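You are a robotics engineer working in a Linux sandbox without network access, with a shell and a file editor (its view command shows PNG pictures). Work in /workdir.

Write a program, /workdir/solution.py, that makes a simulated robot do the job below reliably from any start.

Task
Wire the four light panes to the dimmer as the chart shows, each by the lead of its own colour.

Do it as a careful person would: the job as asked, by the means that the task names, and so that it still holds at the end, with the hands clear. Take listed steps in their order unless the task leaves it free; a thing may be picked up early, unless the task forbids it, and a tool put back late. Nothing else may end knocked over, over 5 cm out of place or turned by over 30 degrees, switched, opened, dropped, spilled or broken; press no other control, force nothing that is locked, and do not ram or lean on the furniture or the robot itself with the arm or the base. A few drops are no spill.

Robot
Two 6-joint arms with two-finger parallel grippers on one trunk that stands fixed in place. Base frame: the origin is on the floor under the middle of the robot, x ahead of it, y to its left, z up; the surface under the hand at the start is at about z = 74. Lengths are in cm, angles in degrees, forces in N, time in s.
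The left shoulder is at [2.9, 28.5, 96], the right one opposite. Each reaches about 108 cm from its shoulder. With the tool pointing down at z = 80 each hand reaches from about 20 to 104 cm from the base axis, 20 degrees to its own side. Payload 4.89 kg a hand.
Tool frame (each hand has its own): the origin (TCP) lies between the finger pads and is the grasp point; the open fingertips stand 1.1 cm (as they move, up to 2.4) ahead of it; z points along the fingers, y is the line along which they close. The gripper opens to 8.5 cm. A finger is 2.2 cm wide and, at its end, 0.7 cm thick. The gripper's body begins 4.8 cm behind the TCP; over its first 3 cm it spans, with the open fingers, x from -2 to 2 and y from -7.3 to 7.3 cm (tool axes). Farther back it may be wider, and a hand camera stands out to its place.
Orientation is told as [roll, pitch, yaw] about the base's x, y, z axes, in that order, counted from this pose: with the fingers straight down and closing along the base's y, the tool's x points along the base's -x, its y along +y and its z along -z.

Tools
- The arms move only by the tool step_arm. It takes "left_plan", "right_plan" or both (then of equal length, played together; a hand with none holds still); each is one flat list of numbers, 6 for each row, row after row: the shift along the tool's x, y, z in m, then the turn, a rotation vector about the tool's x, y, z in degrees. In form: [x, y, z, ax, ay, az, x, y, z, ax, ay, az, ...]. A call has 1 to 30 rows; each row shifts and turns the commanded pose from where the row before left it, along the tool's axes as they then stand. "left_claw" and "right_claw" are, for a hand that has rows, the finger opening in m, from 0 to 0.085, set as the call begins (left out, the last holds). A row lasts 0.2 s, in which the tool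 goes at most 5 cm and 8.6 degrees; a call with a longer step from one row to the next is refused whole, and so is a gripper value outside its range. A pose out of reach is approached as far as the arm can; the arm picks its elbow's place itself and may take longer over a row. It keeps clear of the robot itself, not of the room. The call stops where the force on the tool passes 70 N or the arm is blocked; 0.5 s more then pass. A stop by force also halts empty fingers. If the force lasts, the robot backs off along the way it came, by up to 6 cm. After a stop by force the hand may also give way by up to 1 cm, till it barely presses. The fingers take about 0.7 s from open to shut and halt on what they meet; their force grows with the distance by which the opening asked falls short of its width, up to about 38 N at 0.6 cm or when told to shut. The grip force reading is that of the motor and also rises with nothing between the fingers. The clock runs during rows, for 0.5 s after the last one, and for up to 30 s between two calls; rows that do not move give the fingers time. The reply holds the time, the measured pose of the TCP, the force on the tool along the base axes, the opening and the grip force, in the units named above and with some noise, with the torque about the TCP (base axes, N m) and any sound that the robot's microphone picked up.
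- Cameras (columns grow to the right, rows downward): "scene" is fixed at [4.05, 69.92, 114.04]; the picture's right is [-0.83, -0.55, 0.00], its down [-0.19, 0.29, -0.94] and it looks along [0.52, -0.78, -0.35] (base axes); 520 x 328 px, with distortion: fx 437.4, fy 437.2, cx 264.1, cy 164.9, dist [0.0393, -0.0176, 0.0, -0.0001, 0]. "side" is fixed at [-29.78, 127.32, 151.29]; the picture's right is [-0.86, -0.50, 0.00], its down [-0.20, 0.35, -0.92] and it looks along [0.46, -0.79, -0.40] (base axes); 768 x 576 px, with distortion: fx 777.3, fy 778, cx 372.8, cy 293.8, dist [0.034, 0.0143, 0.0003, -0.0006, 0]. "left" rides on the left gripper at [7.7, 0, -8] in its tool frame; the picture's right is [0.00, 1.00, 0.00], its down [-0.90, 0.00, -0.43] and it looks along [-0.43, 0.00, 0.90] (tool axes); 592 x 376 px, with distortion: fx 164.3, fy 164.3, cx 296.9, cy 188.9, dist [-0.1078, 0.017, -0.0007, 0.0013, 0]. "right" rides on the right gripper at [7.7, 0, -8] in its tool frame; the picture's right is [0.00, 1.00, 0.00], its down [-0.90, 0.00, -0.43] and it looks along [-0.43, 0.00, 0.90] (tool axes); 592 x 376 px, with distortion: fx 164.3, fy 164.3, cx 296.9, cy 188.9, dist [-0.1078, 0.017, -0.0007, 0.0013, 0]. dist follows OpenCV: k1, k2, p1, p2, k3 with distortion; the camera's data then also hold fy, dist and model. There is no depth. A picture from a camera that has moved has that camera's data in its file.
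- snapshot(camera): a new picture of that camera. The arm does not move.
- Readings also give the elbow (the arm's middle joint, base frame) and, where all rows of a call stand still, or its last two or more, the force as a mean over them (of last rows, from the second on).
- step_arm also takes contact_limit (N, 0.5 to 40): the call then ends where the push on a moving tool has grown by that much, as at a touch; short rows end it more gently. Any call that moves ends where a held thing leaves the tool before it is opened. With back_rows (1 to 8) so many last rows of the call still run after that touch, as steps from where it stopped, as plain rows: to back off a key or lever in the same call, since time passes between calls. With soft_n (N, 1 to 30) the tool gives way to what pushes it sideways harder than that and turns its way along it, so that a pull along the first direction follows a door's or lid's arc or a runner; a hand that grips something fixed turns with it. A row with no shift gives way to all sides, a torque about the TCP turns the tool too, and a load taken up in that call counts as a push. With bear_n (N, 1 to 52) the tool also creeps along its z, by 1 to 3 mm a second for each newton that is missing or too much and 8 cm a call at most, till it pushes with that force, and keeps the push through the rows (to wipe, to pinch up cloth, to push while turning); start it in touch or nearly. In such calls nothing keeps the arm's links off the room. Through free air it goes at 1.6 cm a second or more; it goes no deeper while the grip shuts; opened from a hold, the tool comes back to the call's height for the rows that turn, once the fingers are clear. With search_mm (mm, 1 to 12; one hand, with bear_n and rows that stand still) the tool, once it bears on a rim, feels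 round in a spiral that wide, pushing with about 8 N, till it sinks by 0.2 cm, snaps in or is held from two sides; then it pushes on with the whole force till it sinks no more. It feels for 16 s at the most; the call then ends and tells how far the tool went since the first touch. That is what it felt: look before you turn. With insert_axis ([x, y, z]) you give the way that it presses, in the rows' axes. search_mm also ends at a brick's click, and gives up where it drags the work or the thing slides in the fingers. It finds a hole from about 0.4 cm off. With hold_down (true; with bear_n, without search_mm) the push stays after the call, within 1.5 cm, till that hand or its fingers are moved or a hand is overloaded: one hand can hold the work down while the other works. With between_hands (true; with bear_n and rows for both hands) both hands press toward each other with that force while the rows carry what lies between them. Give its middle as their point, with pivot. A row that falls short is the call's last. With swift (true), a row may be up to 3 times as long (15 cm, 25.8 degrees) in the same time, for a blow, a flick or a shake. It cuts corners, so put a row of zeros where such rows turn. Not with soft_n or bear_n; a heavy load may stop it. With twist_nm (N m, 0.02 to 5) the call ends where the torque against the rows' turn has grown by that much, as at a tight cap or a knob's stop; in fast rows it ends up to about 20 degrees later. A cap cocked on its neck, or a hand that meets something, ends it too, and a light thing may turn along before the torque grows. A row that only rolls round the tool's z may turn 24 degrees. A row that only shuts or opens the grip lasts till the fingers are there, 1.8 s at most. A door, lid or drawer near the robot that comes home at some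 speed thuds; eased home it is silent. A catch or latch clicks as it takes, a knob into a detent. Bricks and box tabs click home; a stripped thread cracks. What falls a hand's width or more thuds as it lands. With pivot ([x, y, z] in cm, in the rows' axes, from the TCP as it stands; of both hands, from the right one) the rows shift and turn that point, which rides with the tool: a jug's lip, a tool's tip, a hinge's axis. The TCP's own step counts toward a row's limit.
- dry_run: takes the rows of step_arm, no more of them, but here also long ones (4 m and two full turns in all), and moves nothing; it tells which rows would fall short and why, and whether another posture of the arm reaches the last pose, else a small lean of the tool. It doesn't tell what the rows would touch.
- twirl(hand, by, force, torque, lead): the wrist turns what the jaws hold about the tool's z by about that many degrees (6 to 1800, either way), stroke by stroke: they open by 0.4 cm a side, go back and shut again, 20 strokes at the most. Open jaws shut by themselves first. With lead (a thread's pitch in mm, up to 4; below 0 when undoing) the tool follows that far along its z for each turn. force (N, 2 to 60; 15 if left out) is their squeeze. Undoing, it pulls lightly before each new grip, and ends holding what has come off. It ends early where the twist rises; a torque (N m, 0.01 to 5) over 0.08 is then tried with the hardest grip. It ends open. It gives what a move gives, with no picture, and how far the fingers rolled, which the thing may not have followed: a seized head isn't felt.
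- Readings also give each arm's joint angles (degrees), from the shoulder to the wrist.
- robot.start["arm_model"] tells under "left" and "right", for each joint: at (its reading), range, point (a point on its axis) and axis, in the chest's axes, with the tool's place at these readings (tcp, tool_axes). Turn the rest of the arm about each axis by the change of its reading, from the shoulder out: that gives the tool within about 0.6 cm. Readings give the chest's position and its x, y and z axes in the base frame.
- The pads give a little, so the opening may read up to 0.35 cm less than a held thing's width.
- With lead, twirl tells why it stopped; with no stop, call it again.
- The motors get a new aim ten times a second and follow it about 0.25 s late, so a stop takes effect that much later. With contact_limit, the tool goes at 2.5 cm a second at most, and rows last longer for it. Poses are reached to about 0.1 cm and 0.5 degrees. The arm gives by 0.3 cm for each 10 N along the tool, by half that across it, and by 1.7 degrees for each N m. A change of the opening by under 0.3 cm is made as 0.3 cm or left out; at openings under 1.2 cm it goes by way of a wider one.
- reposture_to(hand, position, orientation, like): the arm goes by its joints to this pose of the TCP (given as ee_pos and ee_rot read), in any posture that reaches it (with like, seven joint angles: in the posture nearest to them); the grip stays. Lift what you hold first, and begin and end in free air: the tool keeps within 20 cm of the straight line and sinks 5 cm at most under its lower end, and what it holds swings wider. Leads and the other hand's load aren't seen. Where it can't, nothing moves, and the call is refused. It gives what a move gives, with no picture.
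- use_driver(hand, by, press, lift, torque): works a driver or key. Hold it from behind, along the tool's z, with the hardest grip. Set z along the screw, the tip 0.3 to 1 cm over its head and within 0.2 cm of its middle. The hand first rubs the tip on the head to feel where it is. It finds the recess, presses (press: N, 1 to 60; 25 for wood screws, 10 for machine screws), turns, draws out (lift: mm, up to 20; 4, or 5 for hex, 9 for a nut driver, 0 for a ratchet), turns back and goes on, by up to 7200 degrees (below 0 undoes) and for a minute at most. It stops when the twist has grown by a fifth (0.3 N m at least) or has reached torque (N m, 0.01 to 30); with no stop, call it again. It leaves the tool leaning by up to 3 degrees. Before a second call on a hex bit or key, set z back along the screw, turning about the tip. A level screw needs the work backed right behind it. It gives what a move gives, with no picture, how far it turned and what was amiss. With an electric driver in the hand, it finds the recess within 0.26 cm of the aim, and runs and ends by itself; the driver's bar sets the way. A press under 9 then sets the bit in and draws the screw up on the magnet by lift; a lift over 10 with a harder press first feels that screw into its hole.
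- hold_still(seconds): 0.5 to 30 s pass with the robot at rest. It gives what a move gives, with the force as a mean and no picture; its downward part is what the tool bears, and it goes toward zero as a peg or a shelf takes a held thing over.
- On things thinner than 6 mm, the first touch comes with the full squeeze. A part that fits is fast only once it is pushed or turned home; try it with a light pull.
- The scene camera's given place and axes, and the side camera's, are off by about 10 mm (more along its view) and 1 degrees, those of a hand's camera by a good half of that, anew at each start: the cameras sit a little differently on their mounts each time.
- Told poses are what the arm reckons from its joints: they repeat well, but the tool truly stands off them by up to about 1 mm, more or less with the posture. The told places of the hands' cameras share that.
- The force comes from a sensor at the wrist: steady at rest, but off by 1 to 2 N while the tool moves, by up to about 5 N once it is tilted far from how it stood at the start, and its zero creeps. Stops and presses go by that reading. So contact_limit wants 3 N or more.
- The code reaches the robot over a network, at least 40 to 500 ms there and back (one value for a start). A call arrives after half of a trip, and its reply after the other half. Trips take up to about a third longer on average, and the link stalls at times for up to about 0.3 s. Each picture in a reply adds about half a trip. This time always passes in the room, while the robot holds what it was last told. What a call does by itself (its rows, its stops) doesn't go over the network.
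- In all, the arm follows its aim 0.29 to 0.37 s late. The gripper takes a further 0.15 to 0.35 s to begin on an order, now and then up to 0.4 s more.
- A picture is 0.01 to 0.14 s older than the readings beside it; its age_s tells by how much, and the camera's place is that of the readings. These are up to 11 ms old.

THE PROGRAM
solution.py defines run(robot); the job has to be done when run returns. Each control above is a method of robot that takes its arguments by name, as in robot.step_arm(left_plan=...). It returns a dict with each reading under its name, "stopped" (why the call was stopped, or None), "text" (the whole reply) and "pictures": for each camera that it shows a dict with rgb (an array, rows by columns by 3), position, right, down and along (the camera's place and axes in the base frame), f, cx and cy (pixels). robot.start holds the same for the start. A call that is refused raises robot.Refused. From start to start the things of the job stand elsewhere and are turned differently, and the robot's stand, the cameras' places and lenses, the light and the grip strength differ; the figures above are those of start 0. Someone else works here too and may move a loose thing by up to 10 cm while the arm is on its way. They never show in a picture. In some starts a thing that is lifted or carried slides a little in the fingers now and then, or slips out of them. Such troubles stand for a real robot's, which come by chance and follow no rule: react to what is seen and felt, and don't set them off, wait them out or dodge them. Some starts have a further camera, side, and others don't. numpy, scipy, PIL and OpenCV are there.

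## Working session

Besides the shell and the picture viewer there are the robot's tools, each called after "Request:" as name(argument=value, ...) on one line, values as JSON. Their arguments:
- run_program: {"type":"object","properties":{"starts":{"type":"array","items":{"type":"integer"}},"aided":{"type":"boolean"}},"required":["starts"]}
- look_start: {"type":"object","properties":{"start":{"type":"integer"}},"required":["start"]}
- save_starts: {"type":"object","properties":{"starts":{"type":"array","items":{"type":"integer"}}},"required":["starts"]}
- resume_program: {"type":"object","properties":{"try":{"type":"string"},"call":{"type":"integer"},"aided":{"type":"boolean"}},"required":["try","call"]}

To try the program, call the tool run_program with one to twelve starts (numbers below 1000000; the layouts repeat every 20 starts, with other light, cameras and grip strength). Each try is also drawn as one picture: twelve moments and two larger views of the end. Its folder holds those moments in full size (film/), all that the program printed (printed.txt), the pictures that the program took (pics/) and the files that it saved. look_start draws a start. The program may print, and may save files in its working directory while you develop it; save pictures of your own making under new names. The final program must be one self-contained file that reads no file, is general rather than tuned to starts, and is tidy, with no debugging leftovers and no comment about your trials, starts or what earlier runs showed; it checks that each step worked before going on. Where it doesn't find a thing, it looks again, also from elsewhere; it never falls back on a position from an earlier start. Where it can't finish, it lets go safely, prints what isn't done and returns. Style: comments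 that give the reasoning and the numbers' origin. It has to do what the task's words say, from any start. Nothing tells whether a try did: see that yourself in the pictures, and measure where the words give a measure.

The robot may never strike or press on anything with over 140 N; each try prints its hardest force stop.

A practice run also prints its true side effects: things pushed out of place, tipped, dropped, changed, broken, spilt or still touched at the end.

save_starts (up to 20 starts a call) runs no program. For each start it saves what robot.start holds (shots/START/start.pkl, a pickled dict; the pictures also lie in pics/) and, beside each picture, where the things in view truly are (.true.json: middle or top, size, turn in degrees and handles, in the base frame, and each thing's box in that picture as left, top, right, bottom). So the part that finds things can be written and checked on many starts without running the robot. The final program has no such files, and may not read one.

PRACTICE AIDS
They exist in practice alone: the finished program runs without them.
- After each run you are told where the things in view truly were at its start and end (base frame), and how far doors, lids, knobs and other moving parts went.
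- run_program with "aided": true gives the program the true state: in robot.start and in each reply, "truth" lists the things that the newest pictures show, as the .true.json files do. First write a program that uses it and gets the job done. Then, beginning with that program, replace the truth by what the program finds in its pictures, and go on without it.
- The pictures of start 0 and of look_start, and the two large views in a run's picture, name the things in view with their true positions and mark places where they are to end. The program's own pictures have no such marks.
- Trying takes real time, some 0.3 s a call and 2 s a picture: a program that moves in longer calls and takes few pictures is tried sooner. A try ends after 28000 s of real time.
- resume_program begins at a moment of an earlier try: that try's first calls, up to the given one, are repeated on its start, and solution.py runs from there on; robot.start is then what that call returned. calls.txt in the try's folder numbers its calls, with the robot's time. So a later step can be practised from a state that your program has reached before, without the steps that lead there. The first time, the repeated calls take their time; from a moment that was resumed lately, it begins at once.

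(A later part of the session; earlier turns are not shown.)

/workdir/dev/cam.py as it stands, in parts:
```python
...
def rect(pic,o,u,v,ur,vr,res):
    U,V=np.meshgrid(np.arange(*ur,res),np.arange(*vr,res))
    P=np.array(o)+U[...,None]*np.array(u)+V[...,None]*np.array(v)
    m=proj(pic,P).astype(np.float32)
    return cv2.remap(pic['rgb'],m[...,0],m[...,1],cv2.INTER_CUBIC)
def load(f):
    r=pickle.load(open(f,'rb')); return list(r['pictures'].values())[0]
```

```bash
cd /workdir; ls; ls dev runs | head -80; cat dev/base.py; cat dev/cam.py; cat dev/tile.py
```

```text
dev
pics
runs
shots
solution.py
start0
survey
dev:
base.py
cam.py
m_left0.png
m_left1.png
m_right0.png
m_right1.png
m_scene0.png
m_scene1.png
mont.py
summ.py
t.png
t2.png
tile.py
x1.py
x2.py
x3.py

runs:
002_start0
003_start0
004_start0
005_start0
006_start0
006_start1
006_start10
006_start11
006_start2
006_start3
006_start4
006_start5
006_start6
006_start7
006_start8
006_start9
007_start12
007_start13
007_start14
007_start15
007_start16
007_start17
007_start18
007_start19
import numpy as np, cv2, pickle, time
from scipy.spatial.transform import Rotation as Rot
R0=np.diag([-1.,1.,-1.])
def rpy(r,p,y): return Rot.from_euler('xyz',[r,p,y],degrees=True).as_matrix()@R0
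class Bot:
    def __init__(s,robot):
        s.r=robot; s.last=robot.start; s.n=0; s.log=[]
    def pose(s,h):
        return np.array(s.last[h+'_ee_pos'],float), rpy(*s.last[h+'_ee_rot'])
    def rows(s,p0,Ra,p1,Rb,step=4.0,turn=8.0):
        rv=Rot.from_matrix(Ra.T@Rb).as_rotvec(degrees=True)
        n=max(1,int(np.ceil(max(np.linalg.norm(p1-p0)/step,np.linalg.norm(rv)/turn))))
        out=[];R=Ra
        for i in range(n):
            out.append(list(R.T@(p1-p0)/n/100)+list(rv/n))
            R=R@Rot.from_rotvec(rv/n,degrees=True).as_matrix()
        return out
    def go(s,h,p,R,claw=None,step=4.0,pad=0,**kw):
        p0,Ra=s.pose(h)
        rows=s.rows(p0,Ra,np.array(p,float),R,step)+[[0]*6]*pad
        a={h+'_plan':[float(v) for r in rows for v in r]}
        if claw is not None: a[h+'_claw']=claw/100
        t=time.time()
        s.last=s.r.step_arm(**a,**kw)
        print('go',h,np.round(p,2),kw,'->',s.last[h+'_ee_pos'],s.last[h+'_ee_rot'],'F',s.last[h+'_contact_force'],'gap',s.last[h+'_finger_gap'],s.last[h+'_gripper_force'],'stop',s.last['stopped'],'t',s.last['t'],list(s.last.get('pictures',{})),round(time.time()-t,1))
        return s.last
    def snap(s,cam,name):
        r=s.r.snapshot(camera=cam)
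        pickle.dump(r,open(f'{name}.pkl','wb'))
        cv2.imwrite(f'{name}.png',r['pictures'][cam]['rgb'][...,::-1])
        return r
import numpy as np, cv2, pickle
def proj(pic,P,dp=None,dR=None):
    C=np.array(pic['position'],float); A=np.array([pic['right'],pic['down'],pic['along']],float)
    q=(np.asarray(P,float)-C)@A.T
    if dp is not None: q=(q-dp)@dR
    x=q[...,0]/q[...,2]; y=q[...,1]/q[...,2]
    k1,k2,p1,p2,k3=pic['dist']; r2=x*x+y*y; g=1+k1*r2+k2*r2*r2+k3*r2**3
    xd=x*g+2*p1*x*y+p2*(r2+2*x*x); yd=y*g+p1*(r2+2*y*y)+2*p2*x*y
    return np.stack([pic['f']*xd+pic['cx'],pic['fy']*yd+pic['cy']],-1)
def rect(pic,o,u,v,ur,vr,res):
    U,V=np.meshgrid(np.arange(*ur,res),np.arange(*vr,res))
    P=np.array(o)+U[...,None]*np.array(u)+V[...,None]*np.array(v)
    m=proj(pic,P).astype(np.float32)
    return cv2.remap(pic['rgb'],m[...,0],m[...,1],cv2.INTER_CUBIC)
def load(f):
    r=pickle.load(open(f,'rb')); return list(r['pictures'].values())[0]
import sys, cv2, numpy as np
# tile.py out cols scale files...
out=sys.argv[1]; cols=int(sys.argv[2]); sc=float(sys.argv[3])
ims=[cv2.imread(f) for f in sys.argv[4:]]
ims=[cv2.resize(i,None,fx=sc,fy=sc,interpolation=cv2.INTER_CUBIC if sc>1 else cv2.INTER_AREA) for i in ims]
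h=max(i.shape[0] for i in ims); w=max(i.shape[1] for i in ims)
M=np.zeros(((len(ims)+cols-1)//cols*h,cols*w,3),np.uint8)
for k,(i,f) in enumerate(zip(ims,sys.argv[4:])):
    cv2.putText(i,f.split('/')[-1],(3,12),0,0.45,(0,255,255),1)
    M[k//cols*h:k//cols*h+i.shape[0],k%cols*w:k%cols*w+i.shape[1]]=i
cv2.imwrite(out,M)
```

View /workdir/start0/pics/000_side.png

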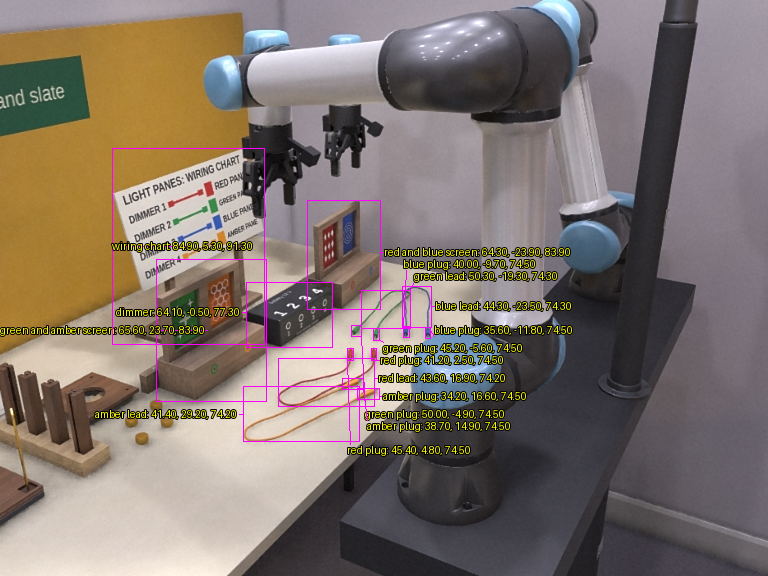

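View /workdir/start0/pics/000_scene.png

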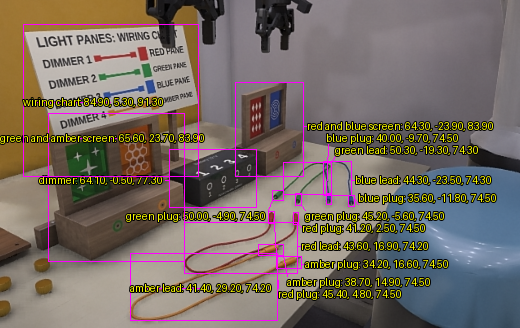

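```bash
cd /workdir; cat > dev/v1.py <<'E'
import sys,pickle,cv2,numpy as np
S=int(sys.argv[1]); idx=[int(a) for a in sys.argv[2].split(',')]
d=pickle.load(open(f'survey/{S}.pkl','rb'))
ims=[d['log'][i]['pic']['rgb'][...,::-1] for i in idx]
cols=2
while len(ims)%cols: ims.append(ims[0]*0)
M=np.vstack([np.hstack(ims[i:i+cols]) for i in range(0,len(ims),cols)])
cv2.imwrite('dev/t.png',M)
print(d['log'][0]['truth'] if len(sys.argv)>3 else '')
E
python dev/v1.py 0 0,1,2,3,4,5 1; cat solution.py
```

```text
[{'name': 'green lead', 'centre': [50.3, -19.3, 74.3], 'corners': [[46.1, -7.7, 74.5], [49.5, -29.7, 74.3], [53.1, -29.4, 74.2], [50.3, -7.1, 74.5]], 'top_z': 74.6}, {'name': 'green plug', 'centre': [45.2, -5.6, 74.5], 'size': [1.1, 1.1, 5.0], 'yaw': -157.0, 'tilt': 90, 'foot_top_z': [73.9, 75.2]}, {'name': 'green plug', 'centre': [50.0, -4.9, 74.5], 'size': [1.1, 1.1, 5.0], 'yaw': -173.0, 'tilt': 90, 'foot_top_z': [74.0, 75.1]}, {'name': 'amber lead', 'centre': [41.4, 29.2, 74.2], 'corners': [[35.0, 18.8, 74.5], [39.5, 17.1, 74.5], [46.9, 37.6, 74.2], [43.6, 39.3, 74.2]], 'top_z': 74.5}, {'name': 'amber plug', 'centre': [34.2, 16.6, 74.5], 'size': [1.1, 1.1, 5.0], 'yaw': -8.0, 'tilt': 90, 'foot_top_z': [74.0, 75.1]}, {'name': 'amber plug', 'centre': [38.7, 14.9, 74.5], 'size': [1.1, 1.1, 5.0], 'yaw': -16.0, 'tilt': 90, 'foot_top_z': [74.0, 75.1]}, {'name': 'red lead', 'centre': [43.6, 16.9, 74.2], 'corners': [[39.8, 4.8, 74.5], [44.2, 6.8, 74.5], [48.6, 25.6, 74.2], [44.7, 26.9, 74.2]], 'top_z': 74.5}, {'name': 'red plug', 'centre': [41.2, 2.5, 74.5], 'size': [1.1, 1.1, 5.0], 'yaw': 38.0, 'tilt': 90, 'foot_top_z': [74.0, 75.1]}, {'name': 'red plug', 'centre': [45.4, 4.8, 74.5], 'size': [1.1, 1.1, 5.0], 'yaw': 40.0, 'tilt': 90, 'foot_top_z': [74.0, 75.1]}, {'name': 'blue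 lead', 'centre': [44.3, -23.5, 74.3], 'corners': [[36.6, -13.8, 74.5], [47.2, -33.2, 74.3], [50.4, -31.2, 74.6], [41.0, -11.8, 74.5]], 'top_z': 74.6}, {'name': 'blue plug', 'centre': [35.6, -11.8, 74.5], 'size': [1.1, 1.1, 5.0], 'yaw': 27.0, 'tilt': 90, 'foot_top_z': [73.9, 75.2]}, {'name': 'blue plug', 'centre': [40.0, -9.7, 74.5], 'size': [1.1, 1.1, 5.0], 'yaw': 25.0, 'tilt': 90, 'foot_top_z': [73.9, 75.2]}, {'name': 'red and blue screen', 'centre': [64.3, -23.9, 83.9], 'size': [21.6, 9.0, 19.8], 'yaw': -85.0, 'tilt': 0, 'foot_top_z': [74.0, 93.8]}, {'name': 'green and amber screen', 'centre': [65.6, 23.7, 83.9], 'size': [21.6, 9.0, 19.8], 'yaw': -90.0, 'tilt': 0, 'foot_top_z': [74.0, 93.8]}, {'name': 'dimmer', 'centre': [64.1, -0.5, 77.3], 'size': [19.6, 9.0, 6.6], 'yaw': -91.0, 'tilt': 0, 'foot_top_z': [74.0, 80.6]}, {'name': 'brass thumb nut', 'centre': [60.0, 43.0, 74.7], 'size': [2.2, 2.1, 1.4], 'yaw': 90.0, 'tilt': 0, 'foot_top_z': [74.0, 75.4]}]
import numpy as np, cv2, pickle, time
from scipy.spatial.transform import Rotation as Rot
R0=np.diag([-1.,1.,-1.])
def rpy(r,p,y): return Rot.from_euler('xyz',[r,p,y],degrees=True).as_matrix()@R0
class Bot:
    def __init__(s,robot):
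        s.r=robot; s.last=robot.start; s.n=0; s.log=[]
    def pose(s,h):
        return np.array(s.last[h+'_ee_pos'],float), rpy(*s.last[h+'_ee_rot'])
    def rows(s,p0,Ra,p1,Rb,step=4.0,turn=8.0):
        rv=Rot.from_matrix(Ra.T@Rb).as_rotvec(degrees=True)
        n=max(1,int(np.ceil(max(np.linalg.norm(p1-p0)/step,np.linalg.norm(rv)/turn))))
        out=[];R=Ra
        for i in range(n):
            out.append(list(R.T@(p1-p0)/n/100)+list(rv/n))
            R=R@Rot.from_rotvec(rv/n,degrees=True).as_matrix()
        return out
    def go(s,h,p,R,claw=None,step=4.0,pad=0,**kw):
        p0,Ra=s.pose(h)
        rows=s.rows(p0,Ra,np.array(p,float),R,step)+[[0]*6]*pad
        a={h+'_plan':[float(v) for r in rows for v in r]}
        if claw is not None: a[h+'_claw']=claw/100
        t=time.time()
        s.last=s.r.step_arm(**a,**kw)
        if s.last['stopped']: print(s.last['stopped'])
        return s.last
    def snap(s,cam,name):
        r=s.r.snapshot(camera=cam)
        pickle.dump(r,open(f'{name}.pkl','wb'))
        cv2.imwrite(f'{name}.png',r['pictures'][cam]['rgb'][...,::-1])
        return r
import json
def both(b,pl,Rl,pr,Rr):
    a=b.rows(*b.pose('left'),np.array(pl,float),Rl); c=b.rows(*b.pose('right'),np.array(pr,float),Rr)
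    n=max(len(a),len(c)); a+=[[0]*6]*(n-len(a)); c+=[[0]*6]*(n-len(c))
    b.last=b.r.step_arm(left_plan=[float(v) for r in a for v in r],right_plan=[float(v) for r in c for v in r])
    if b.last['stopped']: print(b.last['stopped'])
def run(robot):
    b=Bot(robot); log=[]; truth={}
    def snap(h,tag):
        r=robot.snapshot(camera=h)
        log.append(dict(tag=tag,hand=h,pic=r['pictures'][h],truth=r['truth'],read={k:v for k,v in b.last.items() if k not in('pictures','truth')}))
        for t in r['truth']: truth[t['name']]=t
    both(b,[47,14,102],rpy(0,0,0),[47,-14,102],rpy(0,0,0))
    both(b,[47,14,98],rpy(0,0,0),[47,-14,98],rpy(0,0,0))
    snap('left','top');snap('right','top')
    both(b,[41,13,91],rpy(0,-40,0),[41,-15,91],rpy(0,-40,0))
    snap('left','dev');snap('right','dev')
    both(b,[46,14,106],rpy(0,-70,0),[40,-32,100],rpy(0,-10,0))
    snap('left','chart')
    c=np.array(truth['dimmer']['centre'])+[-4.5,0,0.9] if 'dimmer' in truth else np.array([55,0,78.2])
    for h,sg in (('left',1),('right',-1)):
        for pitch,yaw,dist,off in ((-40,0,18,0),(-40,-35*sg,20,0),(-40,35*sg,20,0),(-58,0,20,-8),(-15,0,19,5)):
            R=rpy(0,pitch,yaw)
            ang=np.radians(30+off)
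            look=R@np.array([-np.sin(ang),0,np.cos(ang)])
            cam=c-look*dist
            p=cam-R@np.array([7.7,0,-8])
            b.go(h,p,R); snap(h,'cal')
        b.go(h,[40,30*sg,100],rpy(0,-10,0))
    pickle.dump(dict(log=log,start={k:v for k,v in robot.start.items() if k!='pictures'}),open('survey.pkl','wb'))
```

View /workdir/dev/t.png

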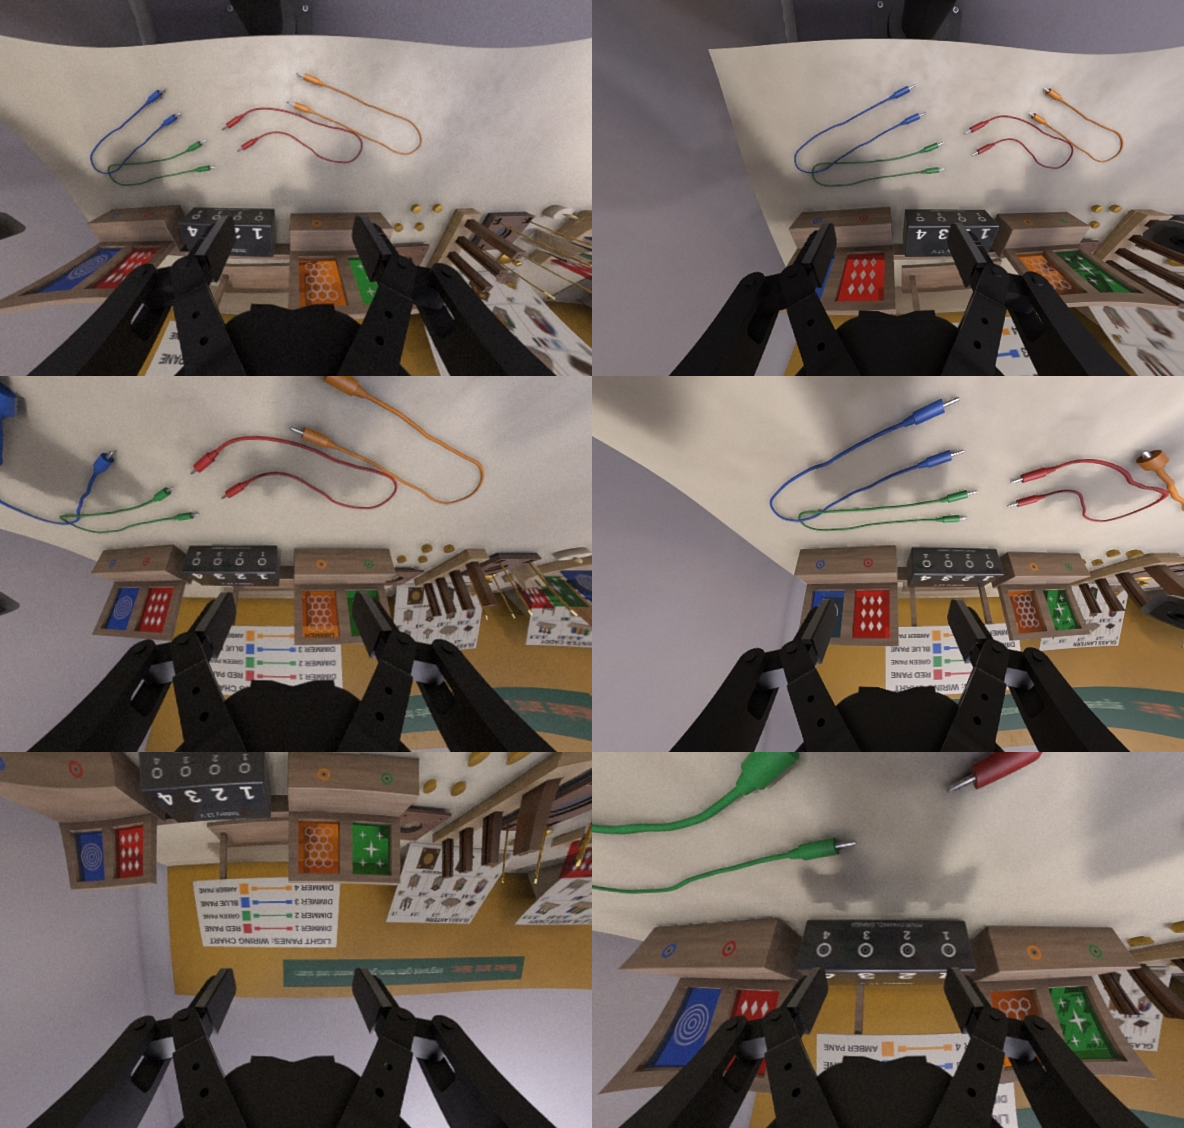

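```bash
cd /workdir; cat > dev/v2.py <<'E'
import sys,pickle,cv2,numpy as np
sys.path.insert(0,'dev')
from cam import *
rows=[]
for S in (0,5,11):
    d=pickle.load(open(f'survey/{S}.pkl','rb'))
    T={t['name']:t for l in d['log'] for t in l['truth']}
    for name,idx in (('dimmer',5),('green and amber screen',2),('green and amber screen',5)):
        t=T[name]; y=np.radians(t['yaw']); u=np.array([np.cos(y),np.sin(y),0]); 
        if u[1]>0: u=-u
        n=np.array([-u[1],u[0],0])
        o=np.array(t['centre'])-4.5*n; o[2]=78.17
        rows.append(rect(d['log'][idx]['pic'],o,u,[0,0,-1],(-11,11),(-3,3),0.04)[...,::-1])
p=d['log'][5]['pic']; print({k:v for k,v in p.items() if k!='rgb'})
print(d['log'][5]['read'])
M=np.vstack([np.hstack(rows[i:i+3]) for i in range(0,9,3)])
cv2.imwrite('dev/t.png',M)
E
python dev/v2.py
```

```text
{'position': array([38.39, -5.12, 84.38]), 'right': array([ 0.0016,  1.    , -0.0066]), 'down': array([0.4124, 0.0054, 0.911 ]), 'along': array([ 0.911 , -0.0042, -0.4124]), 'f': 164.3, 'cx': 296.9, 'cy': 188.9, 'fy': 164.3, 'dist': array([-0.1078,  0.017 , -0.0007,  0.0013,  0.    ]), 'model': 'radial', 'age_s': 0.083}
{'stopped': None, 'text': "t: 13.7\nleft_ee_pos: [49.34, -5.18, 83.17]\nleft_ee_rot: [-0.2, -40.2, 0.1]\nleft_contact_force: [-1.7, -0.3, 0.1]\nleft_moment: [0.04, -0.22, 0.08]\nleft_finger_gap: 8.52\nleft_gripper_force: 0.0\nleft_joint angles: [45.4, 35.7, 0.0, 114.3, 180.8, 117.3, 37.8]\nleft_elbow: [22.89, 23.81, 130.51]\nright_ee_pos: [39.91, -31.96, 100.05]\nright_ee_rot: [0.1, -9.9, 0.0]\nright_contact_force: [-0.1, 0.2, -0.1]\nright_moment: [-0.03, 0.0, -0.02]\nright_finger_gap: 8.52\nright_gripper_force: 0.0\nright_joint angles: [-6.6, -26.2, 0.0, 134.0, 117.5, 88.8, -6.5]\nright_elbow: [-12.59, -39.11, 134.1]\nleft joints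 allow a turn about the tool's z of: [210.0, -130.0]\nchest position: [0.0, 0.01, 95.99]\nchest axes: [[1.0, -0.0001, 0.0], [0.0001, 1.0, 0.0001], [0.0, -0.0001, 1.0]]", 't': 13.7, 'left_ee_pos': [49.34, -5.18, 83.17], 'left_ee_rot': [-0.2, -40.2, 0.1], 'left_contact_force': [-1.7, -0.3, 0.1], 'left_moment': [0.04, -0.22, 0.08], 'left_finger_gap': 8.52, 'left_gripper_force': 0.0, 'left_joint angles': [45.4, 35.7, 0.0, 114.3, 180.8, 117.3, 37.8], 'left_elbow': [22.89, 23.81, 130.51], 'right_ee_pos': [39.91, -31.96, 100.05], 'right_ee_rot': [0.1, -9.9, 0.0], 'right_contact_force': [-0.1, 0.2, -0.1], 'right_moment': [-0.03, 0.0, -0.02], 'right_finger_gap': 8.52, 'right_gripper_force': 0.0, 'right_joint angles': [-6.6, -26.2, 0.0, 134.0, 117.5, 88.8, -6.5], 'right_elbow': [-12.59, -39.11, 134.1], "left joints allow a turn about the tool's z of": [210.0, -130.0], 'chest position': [0.0, 0.01, 95.99], 'chest axes': [[1.0, -0.0001, 0.0], [0.0001, 1.0, 0.0001], [0.0, -0.0001, 1.0]]}
```

View /workdir/dev/t.png

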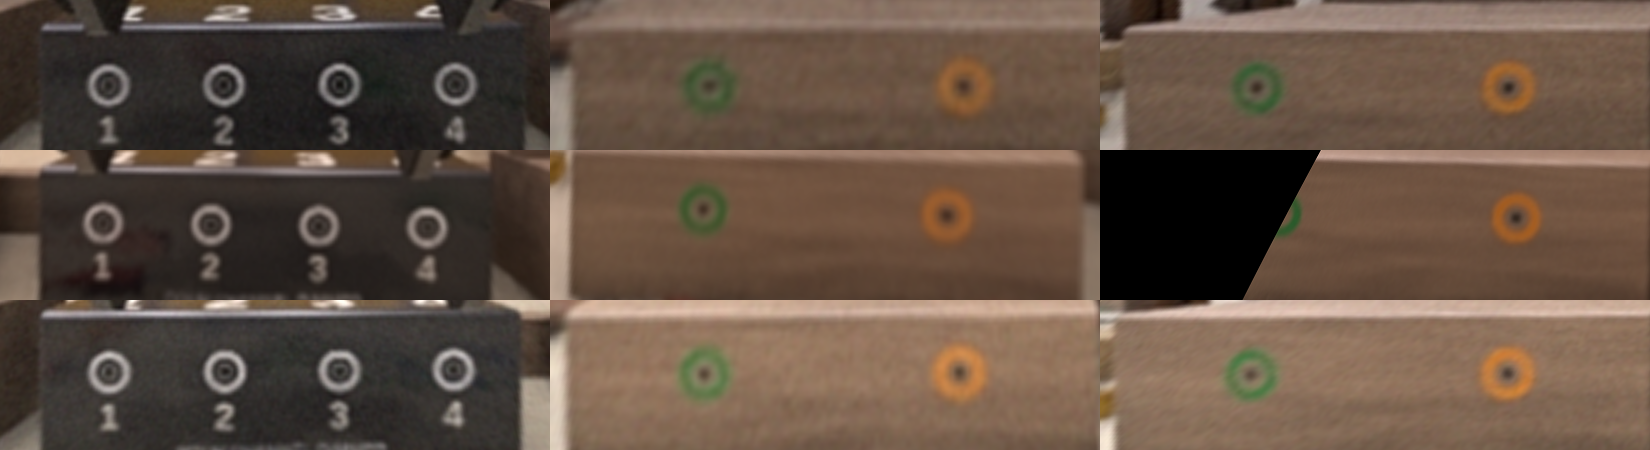

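```bash
cd /workdir; cat > dev/v3.py <<'E'
import sys,pickle,cv2,numpy as np
for S in range(20):
    d=pickle.load(open(f'survey/{S}.pkl','rb'))
    T={t['name']:t for l in d['log'] for t in l['truth']}
    s=f'{S:2d}'
    for n in ('green and amber screen','dimmer','red and blue screen'):
        t=T[n]; s+=f" | {t['centre'][0]:.1f},{t['centre'][1]:5.1f} y{(t['yaw']%180)-90:4.0f} {t['size'][0]},{t['size'][1]},{t['size'][2]}"
    s+=' '+str([ (t['centre'][0],t['centre'][1]) for n,t in T.items() if 'chart' in n])
    print(s)
print(set(T))
print(d['start']['arm_model']['left'])
E
python dev/v3.py
```

```text
 0 | 65.6, 23.7 y   0 21.6,9.0,19.8 | 64.1, -0.5 y  -1 19.6,9.0,6.6 | 64.3,-23.9 y   5 21.6,9.0,19.8 [(84.9, 5.3)]
 1 | 60.1, 23.0 y  -5 21.6,9.0,19.8 | 59.9, -0.2 y   1 19.6,9.0,6.6 | 58.4,-23.3 y   5 21.6,9.0,19.8 [(79.7, 3.8)]
 2 | 56.0, 24.8 y -10 21.6,9.0,19.8 | 57.5,  0.6 y  -2 19.6,9.0,6.6 | 61.0,-24.0 y   0 21.6,9.0,19.8 [(77.0, 8.6)]
 3 | 57.7, 23.8 y  -6 21.6,9.0,19.8 | 58.5, -0.4 y  -2 19.6,9.0,6.6 | 58.2,-24.3 y   2 21.6,9.0,19.8 [(80.2, -4.8)]
 4 | 57.7, 23.7 y   6 21.6,9.0,19.8 | 60.5,  0.7 y   3 19.6,9.0,6.6 | 57.1,-23.5 y -13 21.6,9.0,19.8 [(80.7, 0.0)]
 5 | 56.1, 24.9 y  23 21.6,9.0,19.8 | 61.0,  0.0 y   0 19.6,9.0,6.6 | 58.4,-23.4 y   2 21.6,9.0,19.8 [(77.9, -9.4)]
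 6 | 63.4, 24.4 y -13 21.6,9.0,19.8 | 62.2,  0.2 y  -5 19.6,9.0,6.6 | 61.6,-23.9 y  -8 21.6,9.0,19.8 [(83.4, 1.5)]
 7 | 57.0, 22.8 y  11 21.6,9.0,19.8 | 59.2, -1.0 y  -5 19.6,9.0,6.6 | 53.1,-23.7 y  -1 21.6,9.0,19.8 [(78.8, -8.1)]
 8 | 56.6, 24.1 y  13 21.6,9.0,19.8 | 59.2, -0.3 y -11 19.6,9.0,6.6 | 60.4,-24.5 y  -1 21.6,9.0,19.8 [(78.1, -10.1)]
 9 | 59.7, 23.3 y  -3 21.6,9.0,19.8 | 59.7, -0.3 y  -1 19.6,9.0,6.6 | 56.2,-23.2 y   7 21.6,9.0,19.8 [(76.7, -6.2)]
10 | 61.0, 24.0 y   0 21.6,9.0,19.8 | 59.4, -0.4 y   5 19.6,9.0,6.6 | 56.4,-26.3 y -26 21.6,9.0,19.8 [(74.5, -8.3)]
11 | 59.4, 18.4 y  -3 21.6,9.0,19.8 | 59.7, -5.1 y   1 19.6,9.0,6.6 | 55.6,-30.8 y -22 21.6,9.0,19.8 [(78.3, -5.4)]
12 | 59.4, 23.9 y   8 21.6,9.0,19.8 | 58.0,  0.3 y  -6 19.6,9.0,6.6 | 56.7,-24.3 y -11 21.6,9.0,19.8 [(78.6, -5.9)]
13 | 59.2, 13.8 y   3 21.6,9.0,19.8 | 59.6, -9.8 y  -3 19.6,9.0,6.6 | 59.3,-33.1 y  -4 21.6,9.0,19.8 [(77.3, -9.5)]
14 | 65.3, 23.9 y   2 21.6,9.0,19.8 | 64.7,  0.0 y   3 19.6,9.0,6.6 | 60.3,-23.1 y   4 21.6,9.0,19.8 [(82.0, -3.5)]
15 | 55.3, 24.9 y  11 21.6,9.0,19.8 | 58.6,  0.2 y   0 19.6,9.0,6.6 | 57.3,-23.1 y  -1 21.6,9.0,19.8 [(77.4, -10.8)]
16 | 65.0, 23.8 y   4 21.6,9.0,19.8 | 63.3,  1.0 y   3 19.6,9.0,6.6 | 60.7,-22.1 y  10 21.6,9.0,19.8 [(79.8, 1.2)]
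17 | 59.2, 25.2 y   8 21.6,9.0,19.8 | 59.3, -0.4 y -11 19.6,9.0,6.6 | 59.7,-23.8 y   1 21.6,9.0,19.8 [(77.0, -7.1)]
18 | 58.7, 24.2 y -13 21.6,9.0,19.8 | 59.4,  0.1 y -10 19.6,9.0,6.6 | 56.5,-23.9 y  -9 21.6,9.0,19.8 [(74.8, 7.4)]
19 | 59.0, 18.4 y  -1 21.6,9.0,19.8 | 58.8, -5.1 y   6 19.6,9.0,6.6 | 59.2,-28.3 y   0 21.6,9.0,19.8 [(80.2, -8.2)]
{'blue lead', 'green and amber screen', 'red and blue screen', 'blue plug', 'amber lead', 'green lead', 'red plug', 'red lead', 'wiring chart', 'green plug', 'dimmer', 'amber plug', 'brass thumb nut'}
{'at': [14.99, 6.92, 0.0, 97.21, 104.11, 89.97, 14.97], 'range': [[-170.0, 170.0], [-95.0, 112.0], [0.0, 0.0], [2.0, 164.0], [-66.0, 273.0], [-170.0, 170.0], [-175.0, 175.0]], 'point': [[6.0, 42.0, 0.0], [2.43, 28.67, 0.0], [2.43, 28.67, 0.0], [10.76, 40.0, 42.19], [47.48, 30.17, 32.62], [44.2, 17.9, 32.62], [53.85, 15.31, 22.62]], 'axis': [[0.0, 0.0, -1.0], [0.2587, 0.966, 0.0], [0.0, 0.0, 0.0], [0.2587, 0.966, 0.0], [-0.2587, -0.966, 0.0], [0.966, -0.2587, -0.0002], [0.0004, 0.0005, 1.0]], 'slides': [False, False, False, False, False, False, False], 'tcp': [53.85, 15.3, 8.42], 'tool_axes': [[-1.0, 0.0005, 0.0004], [0.0005, 1.0, -0.0005], [-0.0004, -0.0005, -1.0]]}
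```

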